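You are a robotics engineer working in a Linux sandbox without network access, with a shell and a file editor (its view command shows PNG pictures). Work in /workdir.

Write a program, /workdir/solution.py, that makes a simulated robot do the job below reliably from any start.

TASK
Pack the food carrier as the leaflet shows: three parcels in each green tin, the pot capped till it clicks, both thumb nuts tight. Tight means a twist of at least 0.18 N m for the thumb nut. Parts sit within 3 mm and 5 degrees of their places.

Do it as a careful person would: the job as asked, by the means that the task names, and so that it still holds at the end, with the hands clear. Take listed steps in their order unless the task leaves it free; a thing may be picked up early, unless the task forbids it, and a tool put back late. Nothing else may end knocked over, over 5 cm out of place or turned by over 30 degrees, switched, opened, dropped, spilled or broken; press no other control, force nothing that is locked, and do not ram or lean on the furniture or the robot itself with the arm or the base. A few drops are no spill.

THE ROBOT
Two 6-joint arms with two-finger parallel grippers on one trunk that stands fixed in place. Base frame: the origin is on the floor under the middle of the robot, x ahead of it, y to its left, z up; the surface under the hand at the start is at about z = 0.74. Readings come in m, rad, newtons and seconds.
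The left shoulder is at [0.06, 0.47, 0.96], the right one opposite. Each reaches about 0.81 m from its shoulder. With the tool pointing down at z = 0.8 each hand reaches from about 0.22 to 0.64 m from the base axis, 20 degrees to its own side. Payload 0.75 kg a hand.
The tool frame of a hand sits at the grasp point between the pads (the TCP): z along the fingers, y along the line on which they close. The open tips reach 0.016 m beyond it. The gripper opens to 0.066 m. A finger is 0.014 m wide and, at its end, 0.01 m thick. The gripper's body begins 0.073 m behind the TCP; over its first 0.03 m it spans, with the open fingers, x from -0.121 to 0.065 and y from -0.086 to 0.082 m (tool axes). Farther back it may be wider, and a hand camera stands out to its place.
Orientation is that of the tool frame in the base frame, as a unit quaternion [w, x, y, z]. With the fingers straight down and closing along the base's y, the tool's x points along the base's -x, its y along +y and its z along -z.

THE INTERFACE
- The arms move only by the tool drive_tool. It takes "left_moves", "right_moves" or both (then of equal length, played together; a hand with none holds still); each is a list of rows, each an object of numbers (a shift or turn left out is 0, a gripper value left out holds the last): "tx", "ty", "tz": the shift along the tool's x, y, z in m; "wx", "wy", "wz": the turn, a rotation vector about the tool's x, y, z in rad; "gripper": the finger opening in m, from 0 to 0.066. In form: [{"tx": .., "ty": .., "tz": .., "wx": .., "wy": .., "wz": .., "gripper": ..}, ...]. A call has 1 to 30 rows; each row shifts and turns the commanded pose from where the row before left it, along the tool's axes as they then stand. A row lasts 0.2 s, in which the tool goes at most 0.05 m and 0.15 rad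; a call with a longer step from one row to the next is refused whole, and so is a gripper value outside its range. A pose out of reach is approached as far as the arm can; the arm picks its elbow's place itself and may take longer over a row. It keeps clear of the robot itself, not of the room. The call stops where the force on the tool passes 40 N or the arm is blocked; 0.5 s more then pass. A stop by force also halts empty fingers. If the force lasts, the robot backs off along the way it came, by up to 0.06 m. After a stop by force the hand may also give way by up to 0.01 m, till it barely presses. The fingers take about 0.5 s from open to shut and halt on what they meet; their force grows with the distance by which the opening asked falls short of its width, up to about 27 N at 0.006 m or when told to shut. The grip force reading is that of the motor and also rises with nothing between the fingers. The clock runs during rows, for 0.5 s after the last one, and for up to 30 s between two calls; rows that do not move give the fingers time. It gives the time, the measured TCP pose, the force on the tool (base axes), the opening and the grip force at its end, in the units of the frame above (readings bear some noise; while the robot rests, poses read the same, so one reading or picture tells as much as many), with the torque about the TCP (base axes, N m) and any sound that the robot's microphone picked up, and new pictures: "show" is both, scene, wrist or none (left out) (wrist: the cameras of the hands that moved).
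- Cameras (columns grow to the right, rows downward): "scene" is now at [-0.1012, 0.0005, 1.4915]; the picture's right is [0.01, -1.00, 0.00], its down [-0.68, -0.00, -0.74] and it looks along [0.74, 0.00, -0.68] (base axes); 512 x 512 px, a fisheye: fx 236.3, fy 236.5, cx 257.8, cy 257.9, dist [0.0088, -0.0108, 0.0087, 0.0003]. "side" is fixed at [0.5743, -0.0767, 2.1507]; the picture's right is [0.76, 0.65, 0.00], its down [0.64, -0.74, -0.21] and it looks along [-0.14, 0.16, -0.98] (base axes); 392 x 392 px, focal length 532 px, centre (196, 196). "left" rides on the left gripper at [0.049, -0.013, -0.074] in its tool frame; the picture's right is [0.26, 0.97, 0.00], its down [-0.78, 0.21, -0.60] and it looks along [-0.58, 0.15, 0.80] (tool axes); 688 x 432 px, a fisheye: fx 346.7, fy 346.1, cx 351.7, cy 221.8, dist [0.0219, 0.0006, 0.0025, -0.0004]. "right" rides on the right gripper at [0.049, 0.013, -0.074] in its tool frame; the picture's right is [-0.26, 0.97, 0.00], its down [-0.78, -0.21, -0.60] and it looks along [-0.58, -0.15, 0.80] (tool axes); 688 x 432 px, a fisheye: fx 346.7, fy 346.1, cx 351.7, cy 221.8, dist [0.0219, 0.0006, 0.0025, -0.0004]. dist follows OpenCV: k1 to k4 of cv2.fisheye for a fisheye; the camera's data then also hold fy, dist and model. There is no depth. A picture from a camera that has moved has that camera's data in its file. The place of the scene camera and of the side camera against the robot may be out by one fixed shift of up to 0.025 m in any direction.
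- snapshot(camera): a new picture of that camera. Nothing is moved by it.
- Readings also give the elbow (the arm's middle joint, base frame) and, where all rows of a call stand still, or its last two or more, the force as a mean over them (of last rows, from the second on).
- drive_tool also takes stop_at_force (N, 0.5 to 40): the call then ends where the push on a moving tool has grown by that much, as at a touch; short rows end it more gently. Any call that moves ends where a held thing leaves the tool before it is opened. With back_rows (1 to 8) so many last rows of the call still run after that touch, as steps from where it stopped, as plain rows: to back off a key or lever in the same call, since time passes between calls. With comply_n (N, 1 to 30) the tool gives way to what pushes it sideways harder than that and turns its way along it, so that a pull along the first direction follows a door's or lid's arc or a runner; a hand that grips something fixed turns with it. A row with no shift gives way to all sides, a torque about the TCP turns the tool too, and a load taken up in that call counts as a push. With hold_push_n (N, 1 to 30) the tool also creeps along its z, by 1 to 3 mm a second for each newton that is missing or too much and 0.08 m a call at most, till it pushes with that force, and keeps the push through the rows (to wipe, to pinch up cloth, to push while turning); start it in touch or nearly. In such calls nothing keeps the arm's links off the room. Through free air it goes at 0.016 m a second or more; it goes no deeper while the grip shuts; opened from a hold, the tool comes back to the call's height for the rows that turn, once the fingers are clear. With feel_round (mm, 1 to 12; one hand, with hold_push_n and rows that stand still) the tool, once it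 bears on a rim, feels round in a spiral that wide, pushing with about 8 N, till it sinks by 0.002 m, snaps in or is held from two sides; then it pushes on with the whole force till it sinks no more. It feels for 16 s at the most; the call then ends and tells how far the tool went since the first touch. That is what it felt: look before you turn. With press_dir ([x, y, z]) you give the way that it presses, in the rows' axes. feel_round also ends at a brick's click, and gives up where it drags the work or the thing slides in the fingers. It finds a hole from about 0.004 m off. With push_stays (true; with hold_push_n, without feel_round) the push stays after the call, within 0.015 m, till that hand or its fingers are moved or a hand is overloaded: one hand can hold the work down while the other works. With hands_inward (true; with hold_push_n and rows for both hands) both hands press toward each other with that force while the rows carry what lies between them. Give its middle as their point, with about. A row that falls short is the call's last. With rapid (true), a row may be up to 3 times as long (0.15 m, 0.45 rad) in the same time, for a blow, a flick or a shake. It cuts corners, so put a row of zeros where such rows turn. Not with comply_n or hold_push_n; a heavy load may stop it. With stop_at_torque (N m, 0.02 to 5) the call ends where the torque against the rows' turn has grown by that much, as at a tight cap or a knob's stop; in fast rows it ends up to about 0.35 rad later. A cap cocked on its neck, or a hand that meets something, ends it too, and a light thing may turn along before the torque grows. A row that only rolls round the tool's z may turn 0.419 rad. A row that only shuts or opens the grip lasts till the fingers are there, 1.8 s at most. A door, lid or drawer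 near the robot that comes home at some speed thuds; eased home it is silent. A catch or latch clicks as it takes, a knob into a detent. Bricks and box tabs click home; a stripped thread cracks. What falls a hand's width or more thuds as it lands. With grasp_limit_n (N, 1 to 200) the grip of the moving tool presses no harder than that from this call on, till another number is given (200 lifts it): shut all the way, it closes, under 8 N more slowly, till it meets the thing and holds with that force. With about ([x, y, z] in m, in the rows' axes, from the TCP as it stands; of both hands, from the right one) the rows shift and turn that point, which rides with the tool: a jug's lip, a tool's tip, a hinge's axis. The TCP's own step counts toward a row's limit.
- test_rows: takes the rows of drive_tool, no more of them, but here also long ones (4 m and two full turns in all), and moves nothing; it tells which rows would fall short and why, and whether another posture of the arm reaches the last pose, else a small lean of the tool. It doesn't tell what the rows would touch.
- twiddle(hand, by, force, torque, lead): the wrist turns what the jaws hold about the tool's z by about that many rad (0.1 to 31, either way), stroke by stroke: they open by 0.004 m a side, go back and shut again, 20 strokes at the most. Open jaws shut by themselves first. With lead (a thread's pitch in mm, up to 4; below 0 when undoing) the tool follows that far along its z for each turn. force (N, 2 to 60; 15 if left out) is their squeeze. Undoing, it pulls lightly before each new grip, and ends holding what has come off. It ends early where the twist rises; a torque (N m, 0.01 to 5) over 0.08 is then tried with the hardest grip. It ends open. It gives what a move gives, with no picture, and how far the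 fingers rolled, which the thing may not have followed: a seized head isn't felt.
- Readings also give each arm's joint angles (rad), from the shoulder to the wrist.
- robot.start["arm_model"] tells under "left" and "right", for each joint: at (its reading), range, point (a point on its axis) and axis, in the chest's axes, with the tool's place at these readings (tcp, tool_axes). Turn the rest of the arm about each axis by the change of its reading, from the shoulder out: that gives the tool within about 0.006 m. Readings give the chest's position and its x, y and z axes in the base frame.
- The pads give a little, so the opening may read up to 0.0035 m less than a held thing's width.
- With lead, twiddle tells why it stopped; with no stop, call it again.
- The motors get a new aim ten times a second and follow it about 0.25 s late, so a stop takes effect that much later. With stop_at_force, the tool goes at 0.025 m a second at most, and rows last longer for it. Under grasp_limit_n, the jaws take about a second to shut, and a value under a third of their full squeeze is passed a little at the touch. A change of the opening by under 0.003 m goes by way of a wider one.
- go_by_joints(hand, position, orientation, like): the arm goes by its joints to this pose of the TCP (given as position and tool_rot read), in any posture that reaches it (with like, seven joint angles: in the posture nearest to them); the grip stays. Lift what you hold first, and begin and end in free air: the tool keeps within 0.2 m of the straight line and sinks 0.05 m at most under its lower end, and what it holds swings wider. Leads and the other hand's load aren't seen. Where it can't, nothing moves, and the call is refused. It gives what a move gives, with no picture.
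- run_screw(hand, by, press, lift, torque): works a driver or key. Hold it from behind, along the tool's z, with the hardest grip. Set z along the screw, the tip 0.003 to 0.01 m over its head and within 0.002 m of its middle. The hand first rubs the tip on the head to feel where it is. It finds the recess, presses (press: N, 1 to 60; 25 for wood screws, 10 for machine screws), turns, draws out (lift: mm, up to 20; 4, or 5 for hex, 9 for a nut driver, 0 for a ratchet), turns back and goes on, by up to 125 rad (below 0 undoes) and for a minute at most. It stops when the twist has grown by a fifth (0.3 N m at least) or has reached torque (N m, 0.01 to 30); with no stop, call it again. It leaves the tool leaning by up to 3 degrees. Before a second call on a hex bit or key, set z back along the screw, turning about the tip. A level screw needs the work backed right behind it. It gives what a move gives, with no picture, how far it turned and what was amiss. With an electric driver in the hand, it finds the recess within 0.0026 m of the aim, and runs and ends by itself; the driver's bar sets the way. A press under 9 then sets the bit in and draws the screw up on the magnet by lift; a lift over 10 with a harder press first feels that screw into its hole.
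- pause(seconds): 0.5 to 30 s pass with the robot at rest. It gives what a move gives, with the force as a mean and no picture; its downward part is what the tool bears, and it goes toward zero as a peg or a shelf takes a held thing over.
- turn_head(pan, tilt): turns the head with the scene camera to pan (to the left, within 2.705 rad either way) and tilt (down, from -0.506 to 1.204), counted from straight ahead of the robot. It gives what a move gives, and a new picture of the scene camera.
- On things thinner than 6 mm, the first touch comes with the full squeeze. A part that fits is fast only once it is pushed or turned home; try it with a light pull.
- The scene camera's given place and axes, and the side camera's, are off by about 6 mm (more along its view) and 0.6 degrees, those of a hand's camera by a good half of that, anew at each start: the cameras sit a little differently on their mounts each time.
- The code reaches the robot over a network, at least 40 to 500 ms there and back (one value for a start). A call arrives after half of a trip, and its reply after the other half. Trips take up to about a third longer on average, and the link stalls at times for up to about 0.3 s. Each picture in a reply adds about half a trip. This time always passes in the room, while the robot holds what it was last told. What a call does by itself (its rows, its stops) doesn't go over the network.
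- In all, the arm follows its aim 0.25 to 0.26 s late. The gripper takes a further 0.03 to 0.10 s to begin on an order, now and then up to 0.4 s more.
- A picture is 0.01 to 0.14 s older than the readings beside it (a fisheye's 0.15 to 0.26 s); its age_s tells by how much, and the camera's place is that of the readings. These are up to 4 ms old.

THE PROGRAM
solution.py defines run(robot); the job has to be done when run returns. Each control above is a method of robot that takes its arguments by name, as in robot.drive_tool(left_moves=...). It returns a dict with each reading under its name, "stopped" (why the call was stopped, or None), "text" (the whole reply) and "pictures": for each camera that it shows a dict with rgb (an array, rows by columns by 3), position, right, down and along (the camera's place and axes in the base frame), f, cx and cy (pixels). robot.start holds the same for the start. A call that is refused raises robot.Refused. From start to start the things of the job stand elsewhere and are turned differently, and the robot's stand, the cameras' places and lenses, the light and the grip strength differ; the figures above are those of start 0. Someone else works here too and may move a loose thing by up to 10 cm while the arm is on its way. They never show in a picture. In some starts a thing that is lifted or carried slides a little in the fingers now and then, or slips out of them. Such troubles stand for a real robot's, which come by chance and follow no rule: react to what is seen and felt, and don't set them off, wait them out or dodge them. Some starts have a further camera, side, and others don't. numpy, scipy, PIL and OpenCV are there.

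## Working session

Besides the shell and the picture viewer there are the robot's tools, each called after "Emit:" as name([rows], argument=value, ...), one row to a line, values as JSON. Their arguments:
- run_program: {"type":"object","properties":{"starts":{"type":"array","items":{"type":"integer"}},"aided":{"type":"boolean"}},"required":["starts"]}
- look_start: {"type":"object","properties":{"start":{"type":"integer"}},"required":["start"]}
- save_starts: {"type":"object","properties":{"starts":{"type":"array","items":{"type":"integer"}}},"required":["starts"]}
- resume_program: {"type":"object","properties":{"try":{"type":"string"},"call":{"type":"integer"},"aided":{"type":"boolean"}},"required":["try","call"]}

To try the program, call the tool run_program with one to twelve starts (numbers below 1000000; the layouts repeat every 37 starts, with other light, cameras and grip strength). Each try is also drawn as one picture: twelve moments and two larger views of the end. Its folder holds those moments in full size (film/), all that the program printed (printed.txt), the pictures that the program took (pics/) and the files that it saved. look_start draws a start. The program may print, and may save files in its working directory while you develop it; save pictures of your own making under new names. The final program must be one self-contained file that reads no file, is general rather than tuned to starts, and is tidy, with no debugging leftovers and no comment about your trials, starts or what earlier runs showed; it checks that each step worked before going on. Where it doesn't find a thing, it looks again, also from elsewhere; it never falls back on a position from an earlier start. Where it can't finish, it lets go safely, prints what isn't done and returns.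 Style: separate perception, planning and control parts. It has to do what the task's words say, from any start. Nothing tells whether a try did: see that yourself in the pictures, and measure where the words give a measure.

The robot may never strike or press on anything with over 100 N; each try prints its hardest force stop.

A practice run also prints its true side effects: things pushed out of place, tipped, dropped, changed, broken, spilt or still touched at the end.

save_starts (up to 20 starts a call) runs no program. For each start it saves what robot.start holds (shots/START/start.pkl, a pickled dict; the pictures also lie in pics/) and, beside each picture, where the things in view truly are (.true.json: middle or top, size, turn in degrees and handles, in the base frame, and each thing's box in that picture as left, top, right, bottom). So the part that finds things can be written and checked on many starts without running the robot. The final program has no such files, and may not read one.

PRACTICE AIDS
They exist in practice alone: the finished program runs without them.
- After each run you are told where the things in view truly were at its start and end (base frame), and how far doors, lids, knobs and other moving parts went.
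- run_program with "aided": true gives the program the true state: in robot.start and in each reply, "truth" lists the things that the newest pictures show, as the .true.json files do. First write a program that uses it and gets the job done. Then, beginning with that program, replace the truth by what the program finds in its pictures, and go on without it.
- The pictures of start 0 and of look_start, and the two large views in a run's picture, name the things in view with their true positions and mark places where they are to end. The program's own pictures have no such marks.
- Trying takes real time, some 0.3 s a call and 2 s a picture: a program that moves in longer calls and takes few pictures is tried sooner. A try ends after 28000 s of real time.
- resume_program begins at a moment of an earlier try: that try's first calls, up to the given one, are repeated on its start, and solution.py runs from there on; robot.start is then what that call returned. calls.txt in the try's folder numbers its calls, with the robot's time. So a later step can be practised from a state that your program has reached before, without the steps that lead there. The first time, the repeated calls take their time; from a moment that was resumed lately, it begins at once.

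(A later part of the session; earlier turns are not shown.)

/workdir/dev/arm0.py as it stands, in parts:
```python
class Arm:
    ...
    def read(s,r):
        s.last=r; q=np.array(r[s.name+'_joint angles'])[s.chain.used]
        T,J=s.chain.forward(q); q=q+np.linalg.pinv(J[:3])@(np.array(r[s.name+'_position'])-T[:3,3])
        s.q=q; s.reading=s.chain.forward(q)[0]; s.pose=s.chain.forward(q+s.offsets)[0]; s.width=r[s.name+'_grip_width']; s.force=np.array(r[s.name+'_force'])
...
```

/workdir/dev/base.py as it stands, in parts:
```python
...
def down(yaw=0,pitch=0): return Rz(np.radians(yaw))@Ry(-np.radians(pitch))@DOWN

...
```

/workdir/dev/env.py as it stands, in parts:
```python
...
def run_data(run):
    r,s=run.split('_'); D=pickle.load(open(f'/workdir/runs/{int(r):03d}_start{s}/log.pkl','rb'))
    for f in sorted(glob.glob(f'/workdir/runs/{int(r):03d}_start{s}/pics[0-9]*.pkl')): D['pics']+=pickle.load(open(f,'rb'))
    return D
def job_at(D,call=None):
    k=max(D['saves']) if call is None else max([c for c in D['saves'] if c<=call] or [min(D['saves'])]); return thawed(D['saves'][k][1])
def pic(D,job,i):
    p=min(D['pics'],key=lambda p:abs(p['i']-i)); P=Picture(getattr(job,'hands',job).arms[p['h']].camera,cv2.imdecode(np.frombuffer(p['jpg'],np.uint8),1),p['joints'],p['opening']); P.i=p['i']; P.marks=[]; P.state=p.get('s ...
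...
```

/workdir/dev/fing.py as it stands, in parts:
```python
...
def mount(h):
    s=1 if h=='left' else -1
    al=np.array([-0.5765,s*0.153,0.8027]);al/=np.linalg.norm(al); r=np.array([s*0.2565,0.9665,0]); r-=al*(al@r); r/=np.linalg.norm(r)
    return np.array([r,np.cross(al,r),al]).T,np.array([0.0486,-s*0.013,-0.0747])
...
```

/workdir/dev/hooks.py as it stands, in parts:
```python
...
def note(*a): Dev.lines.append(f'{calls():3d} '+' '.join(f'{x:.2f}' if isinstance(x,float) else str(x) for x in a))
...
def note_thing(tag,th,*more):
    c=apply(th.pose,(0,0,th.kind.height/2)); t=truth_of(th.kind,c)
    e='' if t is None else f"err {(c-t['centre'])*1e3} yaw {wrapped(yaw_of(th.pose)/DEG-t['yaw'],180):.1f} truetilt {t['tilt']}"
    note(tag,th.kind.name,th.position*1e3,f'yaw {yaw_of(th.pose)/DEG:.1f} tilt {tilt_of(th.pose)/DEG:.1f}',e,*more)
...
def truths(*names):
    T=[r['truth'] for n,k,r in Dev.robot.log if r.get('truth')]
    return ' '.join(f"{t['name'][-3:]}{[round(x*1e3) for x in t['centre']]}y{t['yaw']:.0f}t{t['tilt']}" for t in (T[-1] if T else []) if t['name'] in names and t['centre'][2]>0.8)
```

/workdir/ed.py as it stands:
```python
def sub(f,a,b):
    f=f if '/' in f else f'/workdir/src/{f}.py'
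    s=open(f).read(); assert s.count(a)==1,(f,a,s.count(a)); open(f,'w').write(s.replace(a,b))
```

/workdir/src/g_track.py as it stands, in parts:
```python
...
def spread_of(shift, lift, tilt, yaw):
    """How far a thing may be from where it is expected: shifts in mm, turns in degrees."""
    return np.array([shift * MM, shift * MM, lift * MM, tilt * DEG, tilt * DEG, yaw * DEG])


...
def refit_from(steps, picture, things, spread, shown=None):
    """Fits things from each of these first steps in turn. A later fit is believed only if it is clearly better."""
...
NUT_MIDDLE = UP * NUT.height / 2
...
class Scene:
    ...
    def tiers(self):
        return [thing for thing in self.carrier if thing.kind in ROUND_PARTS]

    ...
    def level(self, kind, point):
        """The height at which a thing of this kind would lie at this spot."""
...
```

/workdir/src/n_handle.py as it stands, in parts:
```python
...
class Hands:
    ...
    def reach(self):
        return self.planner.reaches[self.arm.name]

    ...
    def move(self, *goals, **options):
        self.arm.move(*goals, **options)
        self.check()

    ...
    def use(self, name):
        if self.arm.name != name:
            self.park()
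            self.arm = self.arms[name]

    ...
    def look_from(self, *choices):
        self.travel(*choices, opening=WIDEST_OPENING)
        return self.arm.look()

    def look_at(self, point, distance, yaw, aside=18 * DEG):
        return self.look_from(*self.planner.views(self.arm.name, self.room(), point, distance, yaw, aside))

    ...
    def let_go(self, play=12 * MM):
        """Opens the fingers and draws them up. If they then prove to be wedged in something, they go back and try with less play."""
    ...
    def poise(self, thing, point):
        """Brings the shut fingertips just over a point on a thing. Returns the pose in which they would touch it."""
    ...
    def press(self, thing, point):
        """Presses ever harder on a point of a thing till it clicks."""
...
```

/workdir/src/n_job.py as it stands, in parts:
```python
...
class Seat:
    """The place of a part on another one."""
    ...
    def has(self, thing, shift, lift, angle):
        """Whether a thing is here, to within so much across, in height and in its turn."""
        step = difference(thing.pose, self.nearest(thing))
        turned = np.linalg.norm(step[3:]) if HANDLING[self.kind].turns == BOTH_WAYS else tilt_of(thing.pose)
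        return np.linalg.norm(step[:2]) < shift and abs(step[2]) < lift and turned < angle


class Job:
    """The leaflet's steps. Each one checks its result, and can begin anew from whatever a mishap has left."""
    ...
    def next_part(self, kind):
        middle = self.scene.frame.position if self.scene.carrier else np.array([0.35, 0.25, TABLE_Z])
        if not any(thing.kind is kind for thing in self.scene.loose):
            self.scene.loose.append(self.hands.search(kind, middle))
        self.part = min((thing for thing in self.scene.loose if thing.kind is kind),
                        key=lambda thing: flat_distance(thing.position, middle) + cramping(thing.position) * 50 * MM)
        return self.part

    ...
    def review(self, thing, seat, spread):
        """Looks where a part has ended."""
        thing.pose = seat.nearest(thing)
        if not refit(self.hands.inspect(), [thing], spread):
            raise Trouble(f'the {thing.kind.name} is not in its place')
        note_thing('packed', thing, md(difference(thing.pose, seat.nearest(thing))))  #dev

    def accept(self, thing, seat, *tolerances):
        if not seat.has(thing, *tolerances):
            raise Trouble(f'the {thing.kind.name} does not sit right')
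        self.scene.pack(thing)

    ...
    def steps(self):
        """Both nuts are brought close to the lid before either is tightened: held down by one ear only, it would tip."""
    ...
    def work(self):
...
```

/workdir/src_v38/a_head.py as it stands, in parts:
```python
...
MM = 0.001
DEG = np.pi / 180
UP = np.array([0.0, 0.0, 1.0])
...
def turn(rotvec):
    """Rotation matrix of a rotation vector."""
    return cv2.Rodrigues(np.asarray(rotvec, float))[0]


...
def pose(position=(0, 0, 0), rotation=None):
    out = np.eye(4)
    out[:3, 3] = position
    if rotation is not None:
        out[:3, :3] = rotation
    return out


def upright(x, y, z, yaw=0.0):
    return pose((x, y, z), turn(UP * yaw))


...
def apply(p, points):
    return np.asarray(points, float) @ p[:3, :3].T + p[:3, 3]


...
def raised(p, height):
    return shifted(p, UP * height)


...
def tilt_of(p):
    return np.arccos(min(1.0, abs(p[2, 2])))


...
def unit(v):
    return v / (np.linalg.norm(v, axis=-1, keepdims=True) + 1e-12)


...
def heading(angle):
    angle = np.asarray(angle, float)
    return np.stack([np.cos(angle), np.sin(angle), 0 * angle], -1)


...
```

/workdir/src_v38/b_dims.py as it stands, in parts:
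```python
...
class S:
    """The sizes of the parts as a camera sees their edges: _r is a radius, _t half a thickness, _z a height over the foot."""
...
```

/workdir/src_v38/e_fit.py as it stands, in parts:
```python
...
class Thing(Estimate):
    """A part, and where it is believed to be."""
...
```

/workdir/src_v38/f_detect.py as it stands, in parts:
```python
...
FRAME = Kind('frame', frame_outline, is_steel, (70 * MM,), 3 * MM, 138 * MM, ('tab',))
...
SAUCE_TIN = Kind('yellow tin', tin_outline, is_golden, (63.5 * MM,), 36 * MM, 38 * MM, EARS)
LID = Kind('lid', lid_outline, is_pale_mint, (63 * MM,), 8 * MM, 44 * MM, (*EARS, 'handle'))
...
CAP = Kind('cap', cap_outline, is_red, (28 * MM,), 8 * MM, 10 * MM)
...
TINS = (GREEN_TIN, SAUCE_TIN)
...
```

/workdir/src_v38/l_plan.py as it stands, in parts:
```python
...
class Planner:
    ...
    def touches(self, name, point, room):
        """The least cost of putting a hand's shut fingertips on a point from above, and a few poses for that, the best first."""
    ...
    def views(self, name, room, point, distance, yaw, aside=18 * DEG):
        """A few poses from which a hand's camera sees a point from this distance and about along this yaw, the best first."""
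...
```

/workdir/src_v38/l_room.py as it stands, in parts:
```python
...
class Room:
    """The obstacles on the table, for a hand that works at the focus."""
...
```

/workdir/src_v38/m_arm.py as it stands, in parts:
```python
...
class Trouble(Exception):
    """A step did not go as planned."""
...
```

View /workdir/v/a.png

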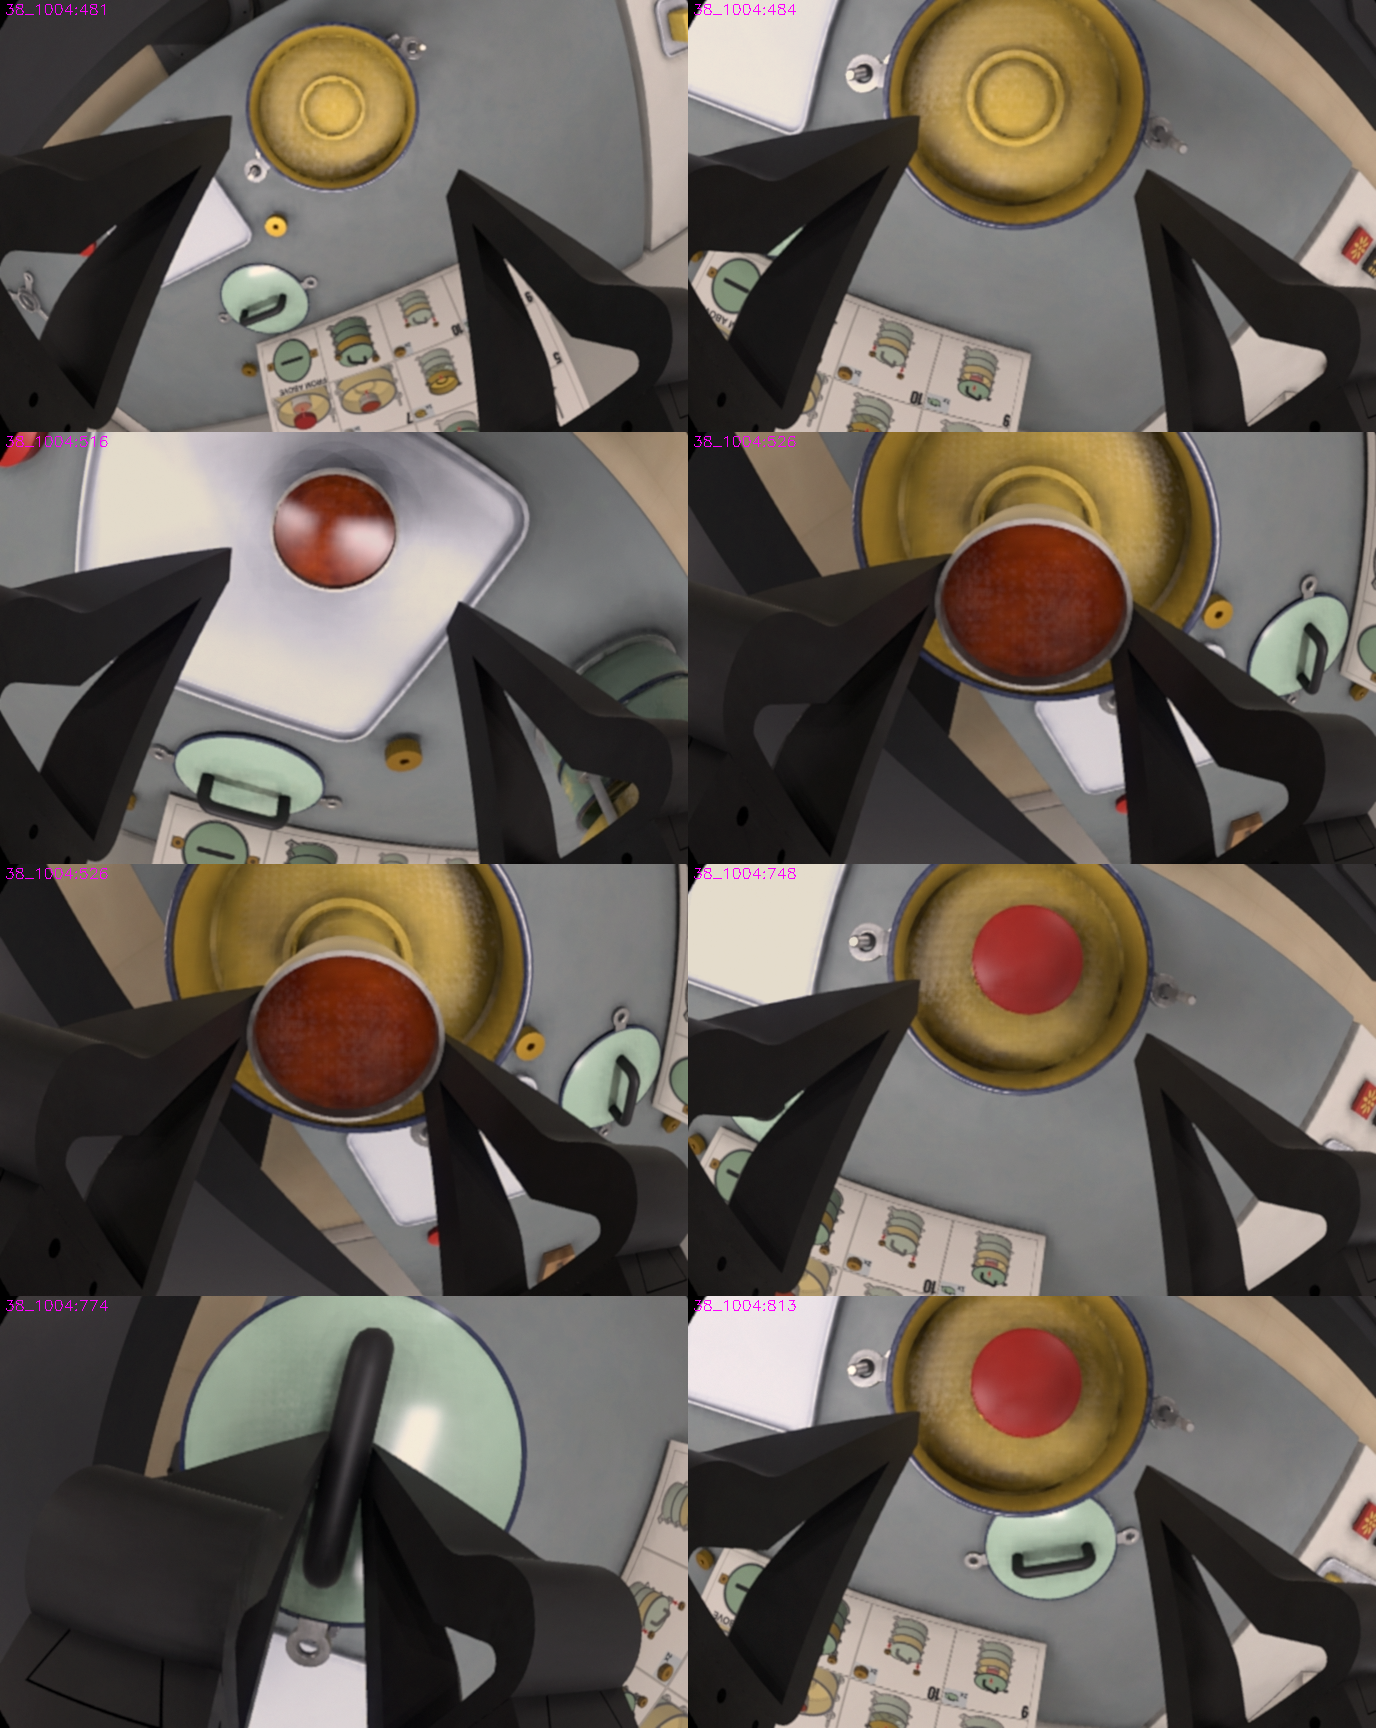

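```bash
cd /workdir; f=$(grep -l "packed yellow tin.*truetilt 11" runs/0*/notes.txt); echo $f; grep -n "packed\|TROUBLE\|threaded\|checkpoint\|held yellow\|held lid" $f | cut -c1-190 | tail -75 | head -64; cat $(dirname $f)/printed.txt | tail -3
```

```text
runs/026_start122/notes.txt
34: 46 == checkpoint step 0 t  cpu 24.09
41: 51 == checkpoint step 1 t  cpu 24.73
105: 75 threaded 0.00 [ 0. -0. -0.  0.  0. -0.] [5.2 5.1]
116: 82 packed green tin [380.9 152.7 747.1] yaw -105.5 tilt 0.3 err [ 6.9 -5.4  0.1] yaw -0.5 truetilt 0 [ 0.  -0.8  0.5  0.1  0.2 -0. ]
117: 82 == checkpoint step 2 t  cpu 29.78
180:111 packed parcel [380.9 154.1 751.5] yaw 73.5 tilt 0.3 err [ 6.9 -5.9  0. ] yaw -0.5 truetilt 0 [ 0.4  0.8 -0.1 -0.   0.  -1. ]
181:111 == checkpoint laid t  cpu 33.18
182:111 == checkpoint step 3 t  cpu 33.18
286:162 packed parcel [345.2 163.9 751.9] yaw -105.5 tilt 0.3 err [ 7.3 -5.1  0.4] yaw -0.5 truetilt 0 [-0.7  0.9  0.   0.   0.   0.3]
287:162 == checkpoint laid t  cpu 40.17
288:162 == checkpoint step 4 t  cpu 40.18
392:213 packed parcel [414.7 144.2 751.4] yaw 74.4 tilt 0.3 err [ 7.8 -6.8 -0.1] yaw -0.6 truetilt 0 [-0.1  1.   0.  -0.   0.   0.3]
393:213 == checkpoint laid t  cpu 46.39
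394:213 == checkpoint step 5 t  cpu 46.40
455:234 threaded 0.00 [-0.  -0.1 -0.1  0.  -0.1  0. ] [6.1 6.5]
466:241 packed green tin [381.2 153.4 785.2] yaw 74.2 tilt 0.1 err [ 7.2 -5.6  0.2] yaw -0.8 truetilt 0 [ 0.7  0.   0.6 -0.   0.1  0. ]
467:241 == checkpoint step 6 t  cpu 51.44
571:291 packed parcel [381.9 152.8 789.6] yaw -106.0 tilt 0.2 err [ 7.9 -6.2  0.1] yaw -1.0 truetilt 0 [ 0.2 -0.1 -0.1  0.   0.  -0.2]
572:291 == checkpoint laid t  cpu 59.18
573:291 == checkpoint step 7 t  cpu 59.19
690:356 packed parcel [416.4 143.4 789.5] yaw -106.0 tilt 0.1 err [ 7.4 -6.6 -0. ] yaw -1.0 truetilt 0 [ 2.9 -1.  -0.   0.  -0.  -0.1]
691:356 == checkpoint laid t  cpu 70.72
707:368 packed parcel [412.6 144.2 789.5] yaw -106.0 tilt 0.1 err [ 7.6 -6.8 -0. ] yaw -1.0 truetilt 0 [-0.7  0.  -0.  -0.  -0.  -0.1]
708:368 == checkpoint step 8 t  cpu 71.50
835:442 packed parcel [352.  160.7 789.7] yaw -110.5 tilt 0.2 err [ 7.1 -5.3 -0.8] yaw -0.5 truetilt 12 [ 34.5 -12.    0.    0.1   0.   -2.9]
836:442 == checkpoint laid t  cpu 83.04
849:451 packed parcel [310.2 176.1 789.8] yaw -111.9 tilt 0.2 err [ 7.3 -3.9 -7.7] yaw -0.9 truetilt 11 [-4.   1.2  0.1  0.   0.  -0. ]
865:463 packed parcel [313.9 173.4 789.7] yaw -114.3 tilt 0.1 err [ 7.  -3.6 -6.8] yaw -1.3 truetilt 10 [ 1.3 -2.   0.  -0.  -0.  -2.9]
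881:475 packed parcel [312.7 177.7 789.8] yaw -114.3 tilt 0.2 err [ 7.7 -4.3 -7.7] yaw -1.3 truetilt 11 [-0.8  2.7  0.1  0.   0.  -2.7]
897:487 packed parcel [315.  174.3 789.8] yaw -114.5 tilt 0.2 err [ 7.  -4.7 -6.7] yaw -1.5 truetilt 10 [ 2.3 -0.5  0.1  0.   0.  -3.3]
898:487 == checkpoint step 9 t  cpu 86.25
922:500 held yellow tin [574.  182.4 768.3] yaw 79.7 tilt 1.8 err [ 7.6 -8.9 -0.7] yaw -0.3 truetilt 1
933:503 held yellow tin [345.3 162.3 887.6] yaw 68.3 tilt 0.6 err [ 7.1 -5.7  0.6] yaw -0.7 truetilt 1
945:505 held yellow tin [344.3 162.9 865.4] yaw 68.5 tilt 0.1 err [ 7.4 -6.1  0.4] yaw -0.5 truetilt 0
960:510 held yellow tin [346.1 162.6 851.8] yaw 69.1 tilt 1.4 err [ 7.7 -5.6  0.7] yaw -0.9 truetilt 2
961:510 threaded 0.00 [ 1.1  0.4 -1.  -0.8  0.6 -0.6] [3.7 0.9]
971:512 held yellow tin [343.4 163.3 866.7] yaw 68.7 tilt 1.6 err [ 7.4 -5.3 -0.4] yaw -0.3 truetilt 1
986:517 held yellow tin [344.7 162.3 850.6] yaw 68.6 tilt 1.6 err [ 7.4 -6.2  0.6] yaw -1.4 truetilt 2
987:517 threaded 1.00 [ 1.   0.2 -0.7 -0.6  1.6 -0. ] [5.6 1.3]
997:519 held yellow tin [343.7 163.2 867.5] yaw 68.6 tilt 2.1 err [ 6.7 -5.5 -0.5] yaw -0.4 truetilt 2
1013:525 held yellow tin [346.4 161.6 851.7] yaw 68.8 tilt 1.1 err [ 7.  -5.5  0.7] yaw -1.2 truetilt 1
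1014:525 threaded 2.00 [ 0.5  0.2 -0.6 -0.5  0.3 -0.3] [3.3 1.4]
1024:527 held yellow tin [345.5 163.  866.8] yaw 68.8 tilt 0.7 err [ 7.5 -5.3 -0.2] yaw -1.2 truetilt 0
1040:533 held yellow tin [345.1 162.7 849.2] yaw 68.9 tilt 1.9 err [ 6.9 -5.9  0.2] yaw -1.1 truetilt 3
1041:533 threaded 3.00 [ 1.2  0.3 -0.6 -0.5  1.8 -0.3] [7.5 2.2]
1043:534 TROUBLE the yellow tin does not go over the rods
1056:539 held yellow tin [514.4 167.1 758.7] yaw -0.8 tilt 0.7 err [ 7.4 -7.2 -0.3] yaw -0.8 truetilt 0
1093:563 held yellow tin [509.4 168.3 770.1] yaw -4.6 tilt 1.4 err [ 7.5 -7.2 -0.9] yaw -0.6 truetilt 1
1104:566 held yellow tin [345.9 163.5 884.3] yaw 66.3 tilt 3.4 err [ 6.8 -5.6  0.2] yaw -0.7 truetilt 3
1116:568 held yellow tin [343.3 162.  865.2] yaw 68.2 tilt 2.4 err [ 7.5 -5.8  2.2] yaw 1.2 truetilt 3
1130:572 held yellow tin [346.4 161.7 851.6] yaw 69.0 tilt 1.2 err [ 7.  -5.3  0.6] yaw 1.0 truetilt 2
1131:572 threaded 0.00 [ 1.2  0.4 -0.5 -0.7  0.6 -1.1] [3.1 1.7]
1141:574 held yellow tin [344.5 163.5 867.2] yaw 69.1 tilt 1.4 err [ 7.4 -5.9  0.2] yaw 2.1 truetilt 1
1157:580 held yellow tin [347.1 160.9 846. ] yaw 67.4 tilt 0.4 err [ 7.  -5.3  0. ] yaw 2.4 truetilt 0
1158:580 threaded 1.00 [-0.5 -0.1  0.2  0.1  0.5  0.3] [8.6 7.5]
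1169:587 packed yellow tin [342.9 163.1 824.4] yaw 68.1 tilt 1.3 err [ 4.3 -4.1 -0.6] yaw 3.1 truetilt 11 [-0.6  0.6  1.8  0.7  1.  -0. ]
1170:587 == checkpoint step 10 t  cpu 101.98
1186:599 TROUBLE the pot has slipped out of the fingers
1239:630 TROUBLE the pot is not where it was
1254:642 TROUBLE the pot is not where it was
1269:654 TROUBLE the pot is not where it was
1284:666 TROUBLE the pot is not where it was
1341:691 TROUBLE the carrier is not where it was
1374:712 TROUBLE the pot is not where it was
Stopped, since the pot is not where it was. Not done: the pot, the cap, the lid, the first thumb nut, a look at the carrier, the second thumb nut, tightening the first nut, tightening the second nut.
```

```bash
cd /workdir && grep -n "^def route" -A45 src/l_room.py; grep -n "def trim" -B1 -A22 src/m_arm.py; grep -n "def bearing" -A8 src/m_arm.py; grep -n "^class Kind" -B1 -A40 src/*.py | cut -d- -f3- | head -70
```

```text
181:def route(reach, room, body, start, goal, low, margin=25 * MM):
182-    """The legs from one pose to another: up, across and down. A low route stays no higher than is needed."""
183-    tools = reach.sweep(start, goal)
184-    heights = np.full(len(tools), min(start[2, 3], goal[2, 3]))
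185-    heights[[0, -1]] = start[2, 3], goal[2, 3] + 12 * MM
186-    if not low:
187-        climb = 15 * MM * np.arange(len(tools))
188-        heights = np.minimum(heights.max(), np.minimum(heights[0] + climb, heights[-1] + climb[::-1]))
189-        heights[[0, -1]] = start[2, 3], goal[2, 3] + 12 * MM
190-    for _ in range(30):
191-        tools[:, 2, 3] = heights
192-        short = room.gaps(points_of(reach, reach.drawn_in(tools), body)) < margin
193-        if not short.any():
194-            break
195-        heights += short * 10 * MM
196-    heights = np.minimum(np.maximum.accumulate(heights), np.maximum.accumulate(heights[::-1])[::-1])
197-    ahead = np.abs(np.arange(len(tools))[:, None] - np.arange(len(tools)))
198-    tools[:, 2, 3] = (heights - 15 * MM * np.maximum(ahead - 2, 0)).max(1)
199-    tools = reach.drawn_in(tools)
200-    return [[tools[0]], list(tools[1:]), [goal]]
124-
125:    def trim(self, shift):
126-        """Shifts the pose that is asked for, with no regard to friction."""
127-        self._drive([dict(zip(self.ROW_KEYS, map(float, shift @ self.pose[:3, :3])))])
128-
129-    def relax(self):
130-        """Takes back what was asked for on account of friction, so that the joints do not creep on."""
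131-        commands, self.lead = [self._command(self.aim, lead) for lead in (self.lead, np.zeros(6))], np.zeros(6)
132-        self._drive(self._rows(commands))
133-        self.rebase()
134-
135-    def roll_to(self, angle, step=0.4, **options):
136-        """Turns the last joint alone."""
137-        count = int(np.ceil(abs(self.aim[5] - angle) / step))
138-        rows = [{'wz': float(self.aim[5] - angle) / count} for _ in range(count)]
139-        self.aim = np.r_[self.aim[:5], angle]
140-        self._drive(rows + [{}], **options)
141-
142-    def hold_still(self):
143-        """Takes new readings at rest, and counts further moves from there."""
144-        self._drive([{}])
145-        self.rebase()
146-
147-    def grip(self, opening, **options):
@dataclass(frozen=True)
src/f_detect.py:43:class Kind:
    """A kind of part. From above it shows as a patch of its colour, of this half length and width, at this height."""
    name: str
    outline: object
    has_colour: object
    half_size: tuple
    level: float
    height: float
    yaw_marks: tuple = ()

    @property
    def spread(self):
        return ON_TABLE if self.yaw_marks else ON_TABLE_OR_TRAY


EARS = ('ear', 'hole')
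FRAME = Kind('frame', frame_outline, is_steel, (70 * MM,), 3 * MM, 138 * MM, ('tab',))
GREEN_TIN = Kind('green tin', ribbed_tin_outline, is_mint, (63.5 * MM,), 36 * MM, 38 * MM, EARS)
SAUCE_TIN = Kind('yellow tin', tin_outline, is_golden, (63.5 * MM,), 36 * MM, 38 * MM, EARS)
LID = Kind('lid', lid_outline, is_pale_mint, (63 * MM,), 8 * MM, 44 * MM, (*EARS, 'handle'))
PARCEL = Kind('parcel', parcel_outline, is_leaf, (33 * MM, 15.5 * MM), 10 * MM, 17 * MM)
POT = Kind('pot', pot_outline, is_red, (22 * MM,), 24 * MM, 26 * MM)
CAP = Kind('cap', cap_outline, is_red, (28 * MM,), 8 * MM, 10 * MM)
NUT = Kind('thumb nut', nut_outline, is_brass, (14 * MM,), 12 * MM, 16 * MM)
TINS = (GREEN_TIN, SAUCE_TIN)
ROUND_PARTS = (FRAME, *TINS, LID)
KINDS = ROUND_PARTS + (PARCEL, POT, CAP, NUT)

WORK_AREA = np.array([(0.12, -0.6), (0.82, 0.8)])


class PlanView:
    """A picture as a camera in the same place would take it looking straight down."""

    WIDEST, CELL = 1.5, 1 / 110

    def __init__(self, picture):
        self.eye = picture.eye[:3, 3]
        x, y = np.mgrid[-self.WIDEST:self.WIDEST:self.CELL, -self.WIDEST:self.WIDEST:self.CELL].astype(np.float32)
        self.rays = np.stack([x, y, 0 * x - 1], -1)
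        colours, clear = picture.sample(picture.project(self.eye + self.rays))
```

```bash
cd /workdir && export OMP_NUM_THREADS=1 OPENBLAS_NUM_THREADS=1; python3 - <<'E'
from ed import sub
sub('g_track','''
# Ever larger ways in which a held thing''','''SMALL_TILTS = [np.zeros(6), *(np.r_[0, 0, 0, heading(angle * DEG) * 8 * DEG] for angle in range(0, 360, 60))]

# Ever larger ways in which a held thing''')
sub('n_handle','''    def examine(self, nut):
        """Finds which way up a nut lies, by one look from above and one at a slant."""
        middle = apply(nut.pose, NUT_MIDDLE)
        outward = self.reach.outward(middle)
        slanting = [view for aside in (55, 35, 15) for view in self.planner.views(self.arm.name, self.room(), middle, 0.19, outward, aside * DEG)]
        pictures = [self.look_from(*slanting), self.look_at(middle, 0.16, outward + 70 * DEG)]
''','''    def find_tilt(self, tier):
        self.use('left')
        if not refit_from(SMALL_TILTS, self.look_slanting(apply(tier.pose, UP * tier.kind.level), 0.22), [tier], spread_of(3, 2, 4, 2)):
            raise Trouble(f'the {tier.kind.name} is not where it was')
        note_thing('tilt', tier, tier.pose[:2, 2] / DEG)  #dev

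    def examine(self, nut):
        """Finds which way up a nut lies, by one look from above and one at a slant."""
        middle = apply(nut.pose, NUT_MIDDLE)
        pictures = [self.look_slanting(middle, 0.19), self.look_at(middle, 0.16, self.reach.outward(middle) + 70 * DEG)]
''')
sub('n_handle','''    def survey(self):
''','''    def look_slanting(self, point, distance):
        room, outward = self.room(), self.reach.outward(point)
        return self.look_from(*(view for aside in (55, 35, 15) for view in self.planner.views(self.arm.name, room, point, distance, outward, aside * DEG)))

    def survey(self):
''')
sub('n_handle','''    def press(self, thing, point):
        """Presses ever harder on a point of a thing till it clicks."""
        arm, clicks, tool = self.arm, self.arm.clicks, self.poise(thing, point)
        for depth in np.array([4, 7, 10, 13]) * MM:
''','''    def press(self, thing, point, depths):
        """Presses a point of a thing down by each of these depths in turn, but no further once it clicks."""
        arm, clicks, tool = self.arm, self.arm.clicks, self.poise(thing, point)
        for depth in depths:
''')
sub('n_job','''hands.press(thing, apply(thing.pose, UP * CAP.height))''','''hands.press(thing, apply(thing.pose, UP * CAP.height), np.array([4, 7, 10, 13]) * MM)''')
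sub('n_job','''    def stack(self, kind):
        hands, frame, z = self.hands, self.scene.frame, self.scene.next_tier_height
        thing, seat, tolerances = self.next_part(kind), Seat(kind, frame, pose(UP * z)), (3 * MM, 3 * MM, 4 * DEG)
        if not seat.has(thing, *tolerances):
''','''    def level(self, tier):
        """A tin that has slid down the rods may have tipped into the one below, so its high side is pressed down. Returns whether it is level."""
        self.hands.find_tilt(tier)
        for _ in range(3):
            if tier.kind in TINS and tilt_of(tier.pose) > 3 * DEG:
                rim = unit(tier.pose[2, :3] * (1, 1, 0)) * S.bead_r + UP * (S.bead_z + S.bead_t)
                self.hands.press(tier, apply(tier.pose, rim), [S.bead_r * tilt_of(tier.pose) + 1 * MM])
                self.hands.find_tilt(tier)
        return tilt_of(tier.pose) <= 3 * DEG

    def stack(self, kind):
        hands, frame, z = self.hands, self.scene.frame, self.scene.next_tier_height
        thing, seat = self.next_part(kind), Seat(kind, frame, pose(UP * z))
        if not (seat.has(thing, 6 * MM, 6 * MM, 4 * DEG) and self.level(thing) and seat.has(thing, 4 * MM, 4 * MM, 4 * DEG)):
''')
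sub('n_job','''        self.review(thing, seat, spread_of(2, 1, 0.5, 2))
        self.accept(thing, seat, *tolerances)''','''        self.review(thing, seat, spread_of(2, 1, 0.5, 2))
        self.accept(thing, seat, 3 * MM, 3 * MM, 4 * DEG)''')
E
grep -n "def tilt_of" -A4 src/a_head.py; grep -n "SMALL_SHIFTS =" -A5 src/g_track.py
cat > dev/tiptin.py <<'E'

def body(robot):
    job=Job(robot); hands=job.hands; real=job.thread; seen=[]; rs=np.random.RandomState(int(robot.start['left_position'][0]*1e4))
    def thread(seat,place,touch):
        real(seat,place,touch); n=len(job.scene.tiers)
        if n==1 or n in seen: return
        seen.append(n); seated=seat.base.pose@place
        if seat.kind is LID:
            note('PROVOKE lid drop')
        else:
            a=rs.choice([-1,1])*11*DEG; note('PROVOKE',a/DEG)
            hands.move(raised(seated@hands.grip,14*MM),pace=0.5)
            tipped=seated@pose(UP*29*MM,turn((a,0,0)))@pose(-UP*29*MM)
            hands.move(raised(tipped@hands.grip,14*MM),pace=0.3)
            hands.move(raised(tipped@hands.grip,1.5*MM),pace=0.2)
        hands.let_go(16*MM); note('PROVOKED',truths('ribbed tin','sauce tin','carrier lid'))
        raise Trouble('provoked')
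    job.thread=thread; all_steps=job.steps()
    job.steps=lambda:[all_steps[k] for k in (0,1,5,9,12)]
    job.work()
E
./final.py; ./bx.sh dev/tiptin.py; cat > /tmp/r5.py <<'E'
exec(open('/workdir/dev/env.py').read())
D=run_data('38_1004'); job=job_at(D,484); sc=job.scene; tin=sc.tiers[-1]; fr=sc.frame; h=job.hands; h.arm=h.arms['left']
for i in (481,748):
    t=Thing(SAUCE_TIN,fr.pose@pose(UP*83*MM)); t0=time.time(); q=refit_from(SMALL_TILTS,pic(D,job,i),[t],spread_of(3,2,4,2)); print(q,t.position*1e3,t.pose[:2,2]/DEG,time.time()-t0)
    rim = unit(t.pose[2, :3] * (1, 1, 0)) * S.bead_r + UP * (S.bead_z + S.bead_t); p=apply(t.pose,rim); print(p*1e3, S.bead_r*tilt_of(t.pose)*1e3)
    c,tools=h.planner.touches('left',p,h.room(tin,p)); print(c,len(tools),tools[0][:3,3]*1e3)
for x,y in ((.26,.28),(.32,.25),(.395,.146),(.28,.345)):
  for z in (.783,.82,.86):
    p=np.array([x,y,z]); v=h.planner.views('left',Room(sc.ground,[Thing(FRAME,upright(x,y,.74,np.pi/2))],None),p,0.22,h.reach.outward(p),55*DEG)
    e=(v[0]@h.arm.camera.mount.pose)[:3,3]-p; print(x,y,z,len(v),v[0][:3,3]*1e3,'slant',np.arccos(unit(e)[2])/DEG)
E
python3 /tmp/r5.py
```

```text
81:def tilt_of(p):
82-    return np.arccos(min(1.0, abs(p[2, 2])))
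83-
84-
85-def wrapped(angle, period=2 * np.pi):
47:SMALL_SHIFTS = [np.zeros(6), *(np.r_[heading(angle * DEG) * 3 * MM, 0, 0, 0] for angle in range(0, 360, 60))]
48-SMALL_TILTS = [np.zeros(6), *(np.r_[0, 0, 0, heading(angle * DEG) * 8 * DEG] for angle in range(0, 360, 60))]
49-
50-# Ever larger ways in which a held thing may have slid, each with the pixels over which its edges are first sought.
51-SLIDES = [(spread_of(0.5, 0.5, 0.4, 0.5), ()), (spread_of(1, 1.5, 0.5, 3), (16, 8)), (spread_of(1, 2, 4, 4), (24, 12, 6)),
52-          (spread_of(3, 6, 12, 12), (60, 40, 24, 12, 6))]
unused in frame_outline eye
unused in pot_outline eye
unused in is_golden bright
unused in is_red bright
never used: ['_', 'run']
2650 lines; longest 155 over 150: 1
0.907008162361528 [324.1 248.2 825.3] [-7.4  4.9] 0.42037200927734375
[372.8 215.8 872. ] 10.154249611127709
0.009367036966329395 8 [377.5 212.  888. ]
0.65923401689963 [325.6 247.7 825.4] [-9.2  5. ] 0.5480606555938721
[375.9 220.6 873.7] 11.934228349810486
0.009367036966329395 8 [380.6 216.8 889.7]
0.26 0.28 0.783 4 [204.4 381.9 870.5] slant 40.016738081240845
0.26 0.28 0.82 4 [204.4 381.9 907.5] slant 40.016738081240845
0.26 0.28 0.86 4 [204.4 381.9 947.5] slant 40.016738081240845
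0.32 0.25 0.783 4 [235.1 329.2 870.5] slant 40.016738081240845
0.32 0.25 0.82 4 [235.1 329.2 907.5] slant 40.016738081240845
0.32 0.25 0.86 4 [235.1 329.2 947.5] slant 40.016738081240845
0.395 0.146 0.783 4 [310.2 235.6 860.1] slant 45.014045641030236
0.395 0.146 0.82 4 [310.2 235.6 897.1] slant 45.014045641030236
0.395 0.146 0.86 4 [310.2 235.6 937.1] slant 45.014045641030215
0.28 0.345 0.783 4 [254.8 458.4 870.5] slant 40.016738081240845
0.28 0.345 0.82 4 [254.8 458.4 907.5] slant 40.016738081240845
0.28 0.345 0.86 4 [254.8 458.4 947.5] slant 40.016738081240845
```

Emit:
run_program(starts=[41,38,43,57], aided=true)

```text
start 41: the program ran to its end; ended at 96 s after 46 calls; force stops 0; side effects: none; picture: runs/039_start41/film.png
truly, at the start (base frame, m): carrier frame middle [0.396, 0.203, 0.809], turned -98.0 degrees; ribbed tin middle [0.358, 0.432, 0.759], turned -94.0 degrees; steamed leaf parcel middle [0.346, -0.09, 0.753], turned 94.0 degrees; steamed leaf parcel middle [0.399, -0.023, 0.753], turned -94.0 degrees; steamed leaf parcel middle [0.459, -0.023, 0.753], turned -88.0 degrees; ribbed tin middle [0.551, 0.465, 0.759], turned -6.0 degrees; steamed leaf parcel middle [0.536, -0.182, 0.749], turned -102.0 degrees; steamed leaf parcel middle [0.457, -0.238, 0.749], turned -79.0 degrees; steamed leaf parcel middle [0.348, -0.354, 0.749], turned 71.0 degrees; sauce tin middle [0.564, 0.195, 0.759], turned -90.0 degrees; chilli paste pot middle [0.328, -0.216, 0.753], turned -95.0 degrees; carrier lid middle [0.586, -0.025, 0.762], turned -90.0 degrees; pot cap middle [0.664, -0.28, 0.745], turned 171.0 degrees; thumb nut middle [0.607, -0.208, 0.748], turned -89.0 degrees; thumb nut middle [0.447, -0.338, 0.748], turned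 70.0 degrees; parcel tray middle [0.399, -0.07, 0.745], turned -90.0 degrees
truly, at the end (base frame, m): carrier frame middle [0.396, 0.203, 0.809], turned -98.0 degrees; ribbed tin middle [0.358, 0.432, 0.759], turned -94.0 degrees; steamed leaf parcel middle [0.346, -0.09, 0.753], turned 94.0 degrees; steamed leaf parcel middle [0.399, -0.023, 0.753], turned -94.0 degrees; steamed leaf parcel middle [0.459, -0.023, 0.753], turned -88.0 degrees; ribbed tin middle [0.551, 0.465, 0.759], turned -6.0 degrees; steamed leaf parcel middle [0.536, -0.182, 0.749], turned -102.0 degrees; steamed leaf parcel middle [0.457, -0.238, 0.749], turned -79.0 degrees; steamed leaf parcel middle [0.348, -0.354, 0.749], turned 71.0 degrees; sauce tin middle [0.564, 0.195, 0.759], turned -90.0 degrees; chilli paste pot middle [0.328, -0.216, 0.753], turned -95.0 degrees; carrier lid middle [0.586, -0.025, 0.762], turned -90.0 degrees; pot cap middle [0.664, -0.28, 0.745], turned 171.0 degrees; thumb nut middle [0.607, -0.208, 0.748], turned -89.0 degrees; thumb nut middle [0.447, -0.338, 0.748], turned 70.0 degrees; parcel tray middle [0.399, -0.07, 0.745], turned -90.0 degrees
46 [' 46 Traceback (most recent call last):\n  File "solution.py", line 2754, in run\n    try: (globals().get(\'body\') or real_run)(Dev.robot)\n         ~~~~~~~~~~~~~~~~~~~~~~~~~~~~~~~~~~~^^^^^^^^^^^\n  File "solution.py", line 2782, in body\n    job.work()\n    ~~~~~~~~^^\n  File "solution.py", line 2678, in work\n    checkpoint(f\'step {self.done}\', self)  #dev\n    ~~~~~~~~~~^^^^^^^^^^^^^^^^^^^^^^^^^^^\n  File "solution.py", line 2747, in checkpoint\n    Dev.saves[calls()]=(name,frozen(job)); note(\'== checkpoint\',name,\'t\',Dev.robot.log[-1][2].get(\'time_s\',\'\'),\'cpu\',time.process_time()-Dev.t0)\n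                             ~~~~~~^^^^^\n  File "solution.py", line 2743, in frozen\n    b=io.BytesIO(); Saver(b).dump(o); return b.getvalue()\n                    ~~~~~~~~~~~~~^^^\nAttributeError: Can\'t get local object \'body.<locals>.thread\'\n'] AttributeError: Can't get local object 'body.<locals>.thread'

start 38: the program ran to its end; ended at 88 s after 46 calls; force stops 0; side effects: none; picture: runs/039_start38/film.png
truly, at the start (base frame, m): carrier frame middle [0.27, 0.296, 0.809], turned -98.0 degrees; ribbed tin middle [0.274, 0.513, 0.759], turned -99.0 degrees; steamed leaf parcel middle [0.226, 0.088, 0.753], turned -84.0 degrees; steamed leaf parcel middle [0.286, 0.091, 0.753], turned -91.0 degrees; steamed leaf parcel middle [0.335, 0.073, 0.753], turned -88.0 degrees; ribbed tin middle [0.48, 0.566, 0.759], turned -14.0 degrees; steamed leaf parcel middle [0.231, -0.006, 0.753], turned -90.0 degrees; steamed leaf parcel middle [0.291, -0.002, 0.753], turned -83.0 degrees; steamed leaf parcel middle [0.569, -0.091, 0.749], turned -132.0 degrees; sauce tin middle [0.443, 0.334, 0.759], turned -89.0 degrees; chilli paste pot middle [0.354, -0.235, 0.753], turned 172.0 degrees; carrier lid middle [0.479, 0.059, 0.762], turned -90.0 degrees; pot cap middle [0.317, -0.147, 0.745], turned -98.0 degrees; thumb nut middle [0.444, -0.081, 0.748], turned -121.0 degrees; thumb nut middle [0.518, -0.171, 0.748], turned -75.0 degrees; parcel tray middle [0.288, 0.044, 0.745], turned -87.0 degrees
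truly, at the end (base frame, m): carrier frame middle [0.27, 0.296, 0.809], turned -98.0 degrees; ribbed tin middle [0.274, 0.513, 0.759], turned -99.0 degrees; steamed leaf parcel middle [0.226, 0.088, 0.753], turned -84.0 degrees; steamed leaf parcel middle [0.286, 0.091, 0.753], turned -91.0 degrees; steamed leaf parcel middle [0.335, 0.073, 0.753], turned -88.0 degrees; ribbed tin middle [0.48, 0.566, 0.759], turned -14.0 degrees; steamed leaf parcel middle [0.231, -0.006, 0.753], turned -90.0 degrees; steamed leaf parcel middle [0.291, -0.002, 0.753], turned -83.0 degrees; steamed leaf parcel middle [0.569, -0.091, 0.749], turned -132.0 degrees; sauce tin middle [0.443, 0.334, 0.759], turned -89.0 degrees; chilli paste pot middle [0.354, -0.235, 0.753], turned 172.0 degrees; carrier lid middle [0.479, 0.059, 0.762], turned -90.0 degrees; pot cap middle [0.317, -0.147, 0.745], turned -98.0 degrees; thumb nut middle [0.444, -0.081, 0.748], turned -121.0 degrees; thumb nut middle [0.518, -0.171, 0.748], turned -75.0 degrees; parcel tray middle [0.288, 0.044, 0.745], turned -87.0 degrees
46 [' 46 Traceback (most recent call last):\n  File "solution.py", line 2754, in run\n    try: (globals().get(\'body\') or real_run)(Dev.robot)\n         ~~~~~~~~~~~~~~~~~~~~~~~~~~~~~~~~~~~^^^^^^^^^^^\n  File "solution.py", line 2782, in body\n    job.work()\n    ~~~~~~~~^^\n  File "solution.py", line 2678, in work\n    checkpoint(f\'step {self.done}\', self)  #dev\n    ~~~~~~~~~~^^^^^^^^^^^^^^^^^^^^^^^^^^^\n  File "solution.py", line 2747, in checkpoint\n    Dev.saves[calls()]=(name,frozen(job)); note(\'== checkpoint\',name,\'t\',Dev.robot.log[-1][2].get(\'time_s\',\'\'),\'cpu\',time.process_time()-Dev.t0)\n                             ~~~~~~^^^^^\n  File "solution.py", line 2743, in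 frozen\n    b=io.BytesIO(); Saver(b).dump(o); return b.getvalue()\n                    ~~~~~~~~~~~~~^^^\nAttributeError: Can\'t get local object \'body.<locals>.thread\'\n'] AttributeError: Can't get local object 'body.<locals>.thread'

start 43: the program ran to its end; ended at 85 s after 46 calls; force stops 0; side effects: none; picture: runs/039_start43/film.png
truly, at the start (base frame, m): carrier frame middle [0.302, 0.295, 0.809], turned -96.0 degrees; ribbed tin middle [0.301, 0.558, 0.759], turned -88.0 degrees; steamed leaf parcel middle [0.28, 0.087, 0.753], turned -22.0 degrees; steamed leaf parcel middle [0.262, 0.154, 0.749], turned 172.0 degrees; steamed leaf parcel middle [0.359, 0.077, 0.753], turned -88.0 degrees; ribbed tin middle [0.579, 0.569, 0.759], turned -10.0 degrees; steamed leaf parcel middle [0.394, -0.228, 0.749], turned -45.0 degrees; steamed leaf parcel middle [0.335, -0.026, 0.753], turned -7.0 degrees; steamed leaf parcel middle [0.612, -0.115, 0.749], turned 138.0 degrees; sauce tin middle [0.464, 0.295, 0.759], turned -90.0 degrees; chilli paste pot middle [0.519, -0.079, 0.753], turned -125.0 degrees; carrier lid middle [0.483, 0.084, 0.762], turned -90.0 degrees; pot cap middle [0.345, -0.129, 0.745], turned -90.0 degrees; thumb nut middle [0.414, -0.158, 0.748], turned -55.0 degrees; thumb nut middle [0.27, -0.107, 0.748], turned -169.0 degrees; parcel tray middle [0.299, 0.03, 0.745], turned -90.0 degrees
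truly, at the end (base frame, m): carrier frame middle [0.302, 0.295, 0.809], turned -96.0 degrees; ribbed tin middle [0.301, 0.558, 0.759], turned -88.0 degrees; steamed leaf parcel middle [0.28, 0.087, 0.753], turned -22.0 degrees; steamed leaf parcel middle [0.262, 0.154, 0.749], turned 172.0 degrees; steamed leaf parcel middle [0.359, 0.077, 0.753], turned -88.0 degrees; ribbed tin middle [0.579, 0.569, 0.759], turned -10.0 degrees; steamed leaf parcel middle [0.394, -0.228, 0.749], turned -45.0 degrees; steamed leaf parcel middle [0.335, -0.026, 0.753], turned -7.0 degrees; steamed leaf parcel middle [0.612, -0.115, 0.749], turned 138.0 degrees; sauce tin middle [0.464, 0.295, 0.759], turned -90.0 degrees; chilli paste pot middle [0.519, -0.079, 0.753], turned -125.0 degrees; carrier lid middle [0.483, 0.084, 0.762], turned -90.0 degrees; pot cap middle [0.345, -0.129, 0.745], turned -90.0 degrees; thumb nut middle [0.414, -0.158, 0.748], turned -55.0 degrees; thumb nut middle [0.27, -0.107, 0.748], turned -169.0 degrees; parcel tray middle [0.299, 0.03, 0.745], turned -90.0 degrees
46 [' 46 Traceback (most recent call last):\n  File "solution.py", line 2754, in run\n    try: (globals().get(\'body\') or real_run)(Dev.robot)\n         ~~~~~~~~~~~~~~~~~~~~~~~~~~~~~~~~~~~^^^^^^^^^^^\n  File "solution.py", line 2782, in body\n    job.work()\n    ~~~~~~~~^^\n  File "solution.py", line 2678, in work\n    checkpoint(f\'step {self.done}\', self)  #dev\n    ~~~~~~~~~~^^^^^^^^^^^^^^^^^^^^^^^^^^^\n  File "solution.py", line 2747, in checkpoint\n    Dev.saves[calls()]=(name,frozen(job)); note(\'== checkpoint\',name,\'t\',Dev.robot.log[-1][2].get(\'time_s\',\'\'),\'cpu\',time.process_time()-Dev.t0)\n                             ~~~~~~^^^^^\n  File "solution.py", line 2743, in frozen\n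    b=io.BytesIO(); Saver(b).dump(o); return b.getvalue()\n                    ~~~~~~~~~~~~~^^^\nAttributeError: Can\'t get local object \'body.<locals>.thread\'\n'] AttributeError: Can't get local object 'body.<locals>.thread'

start 57: the program ran to its end; ended at 83 s after 46 calls; force stops 0; side effects: none; picture: runs/039_start57/film.png
truly, at the start (base frame, m): carrier frame middle [0.305, 0.246, 0.809], turned -90.0 degrees; ribbed tin middle [0.273, 0.473, 0.759], turned -76.0 degrees; steamed leaf parcel middle [0.236, 0.074, 0.753], turned -86.0 degrees; steamed leaf parcel middle [0.333, 0.066, 0.753], turned -72.0 degrees; steamed leaf parcel middle [0.606, -0.197, 0.749], turned -155.0 degrees; ribbed tin middle [0.513, 0.522, 0.759], turned 74.0 degrees; steamed leaf parcel middle [0.238, -0.02, 0.753], turned -92.0 degrees; steamed leaf parcel middle [0.298, -0.019, 0.753], turned -85.0 degrees; steamed leaf parcel middle [0.518, -0.108, 0.749], turned -38.0 degrees; sauce tin middle [0.464, 0.245, 0.759], turned -90.0 degrees; chilli paste pot middle [0.32, -0.191, 0.753], turned 133.0 degrees; carrier lid middle [0.483, 0.033, 0.762], turned -90.0 degrees; pot cap middle [0.419, -0.248, 0.745], turned 97.0 degrees; thumb nut middle [0.372, -0.126, 0.748], turned -85.0 degrees; thumb nut middle [0.214, -0.3, 0.748], turned 13.0 degrees; parcel tray middle [0.297, 0.028, 0.745], turned -89.0 degrees
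truly, at the end (base frame, m): carrier frame middle [0.305, 0.246, 0.809], turned -90.0 degrees; ribbed tin middle [0.273, 0.473, 0.759], turned -76.0 degrees; steamed leaf parcel middle [0.236, 0.074, 0.753], turned -86.0 degrees; steamed leaf parcel middle [0.333, 0.066, 0.753], turned -72.0 degrees; steamed leaf parcel middle [0.606, -0.197, 0.749], turned -155.0 degrees; ribbed tin middle [0.513, 0.522, 0.759], turned 74.0 degrees; steamed leaf parcel middle [0.238, -0.02, 0.753], turned -92.0 degrees; steamed leaf parcel middle [0.298, -0.019, 0.753], turned -85.0 degrees; steamed leaf parcel middle [0.518, -0.108, 0.749], turned -38.0 degrees; sauce tin middle [0.464, 0.245, 0.759], turned -90.0 degrees; chilli paste pot middle [0.32, -0.191, 0.753], turned 133.0 degrees; carrier lid middle [0.483, 0.033, 0.762], turned -90.0 degrees; pot cap middle [0.419, -0.248, 0.745], turned 97.0 degrees; thumb nut middle [0.372, -0.126, 0.748], turned -85.0 degrees; thumb nut middle [0.214, -0.3, 0.748], turned 13.0 degrees; parcel tray middle [0.297, 0.028, 0.745], turned -89.0 degrees
46 [' 46 Traceback (most recent call last):\n  File "solution.py", line 2754, in run\n    try: (globals().get(\'body\') or real_run)(Dev.robot)\n         ~~~~~~~~~~~~~~~~~~~~~~~~~~~~~~~~~~~^^^^^^^^^^^\n  File "solution.py", line 2782, in body\n    job.work()\n    ~~~~~~~~^^\n  File "solution.py", line 2678, in work\n    checkpoint(f\'step {self.done}\', self)  #dev\n    ~~~~~~~~~~^^^^^^^^^^^^^^^^^^^^^^^^^^^\n  File "solution.py", line 2747, in checkpoint\n    Dev.saves[calls()]=(name,frozen(job)); note(\'== checkpoint\',name,\'t\',Dev.robot.log[-1][2].get(\'time_s\',\'\'),\'cpu\',time.process_time()-Dev.t0)\n                             ~~~~~~^^^^^\n  File "solution.py", line 2743, in frozen\n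    b=io.BytesIO(); Saver(b).dump(o); return b.getvalue()\n                    ~~~~~~~~~~~~~^^^\nAttributeError: Can\'t get local object \'body.<locals>.thread\'\n'] AttributeError: Can't get local object 'body.<locals>.thread'
```

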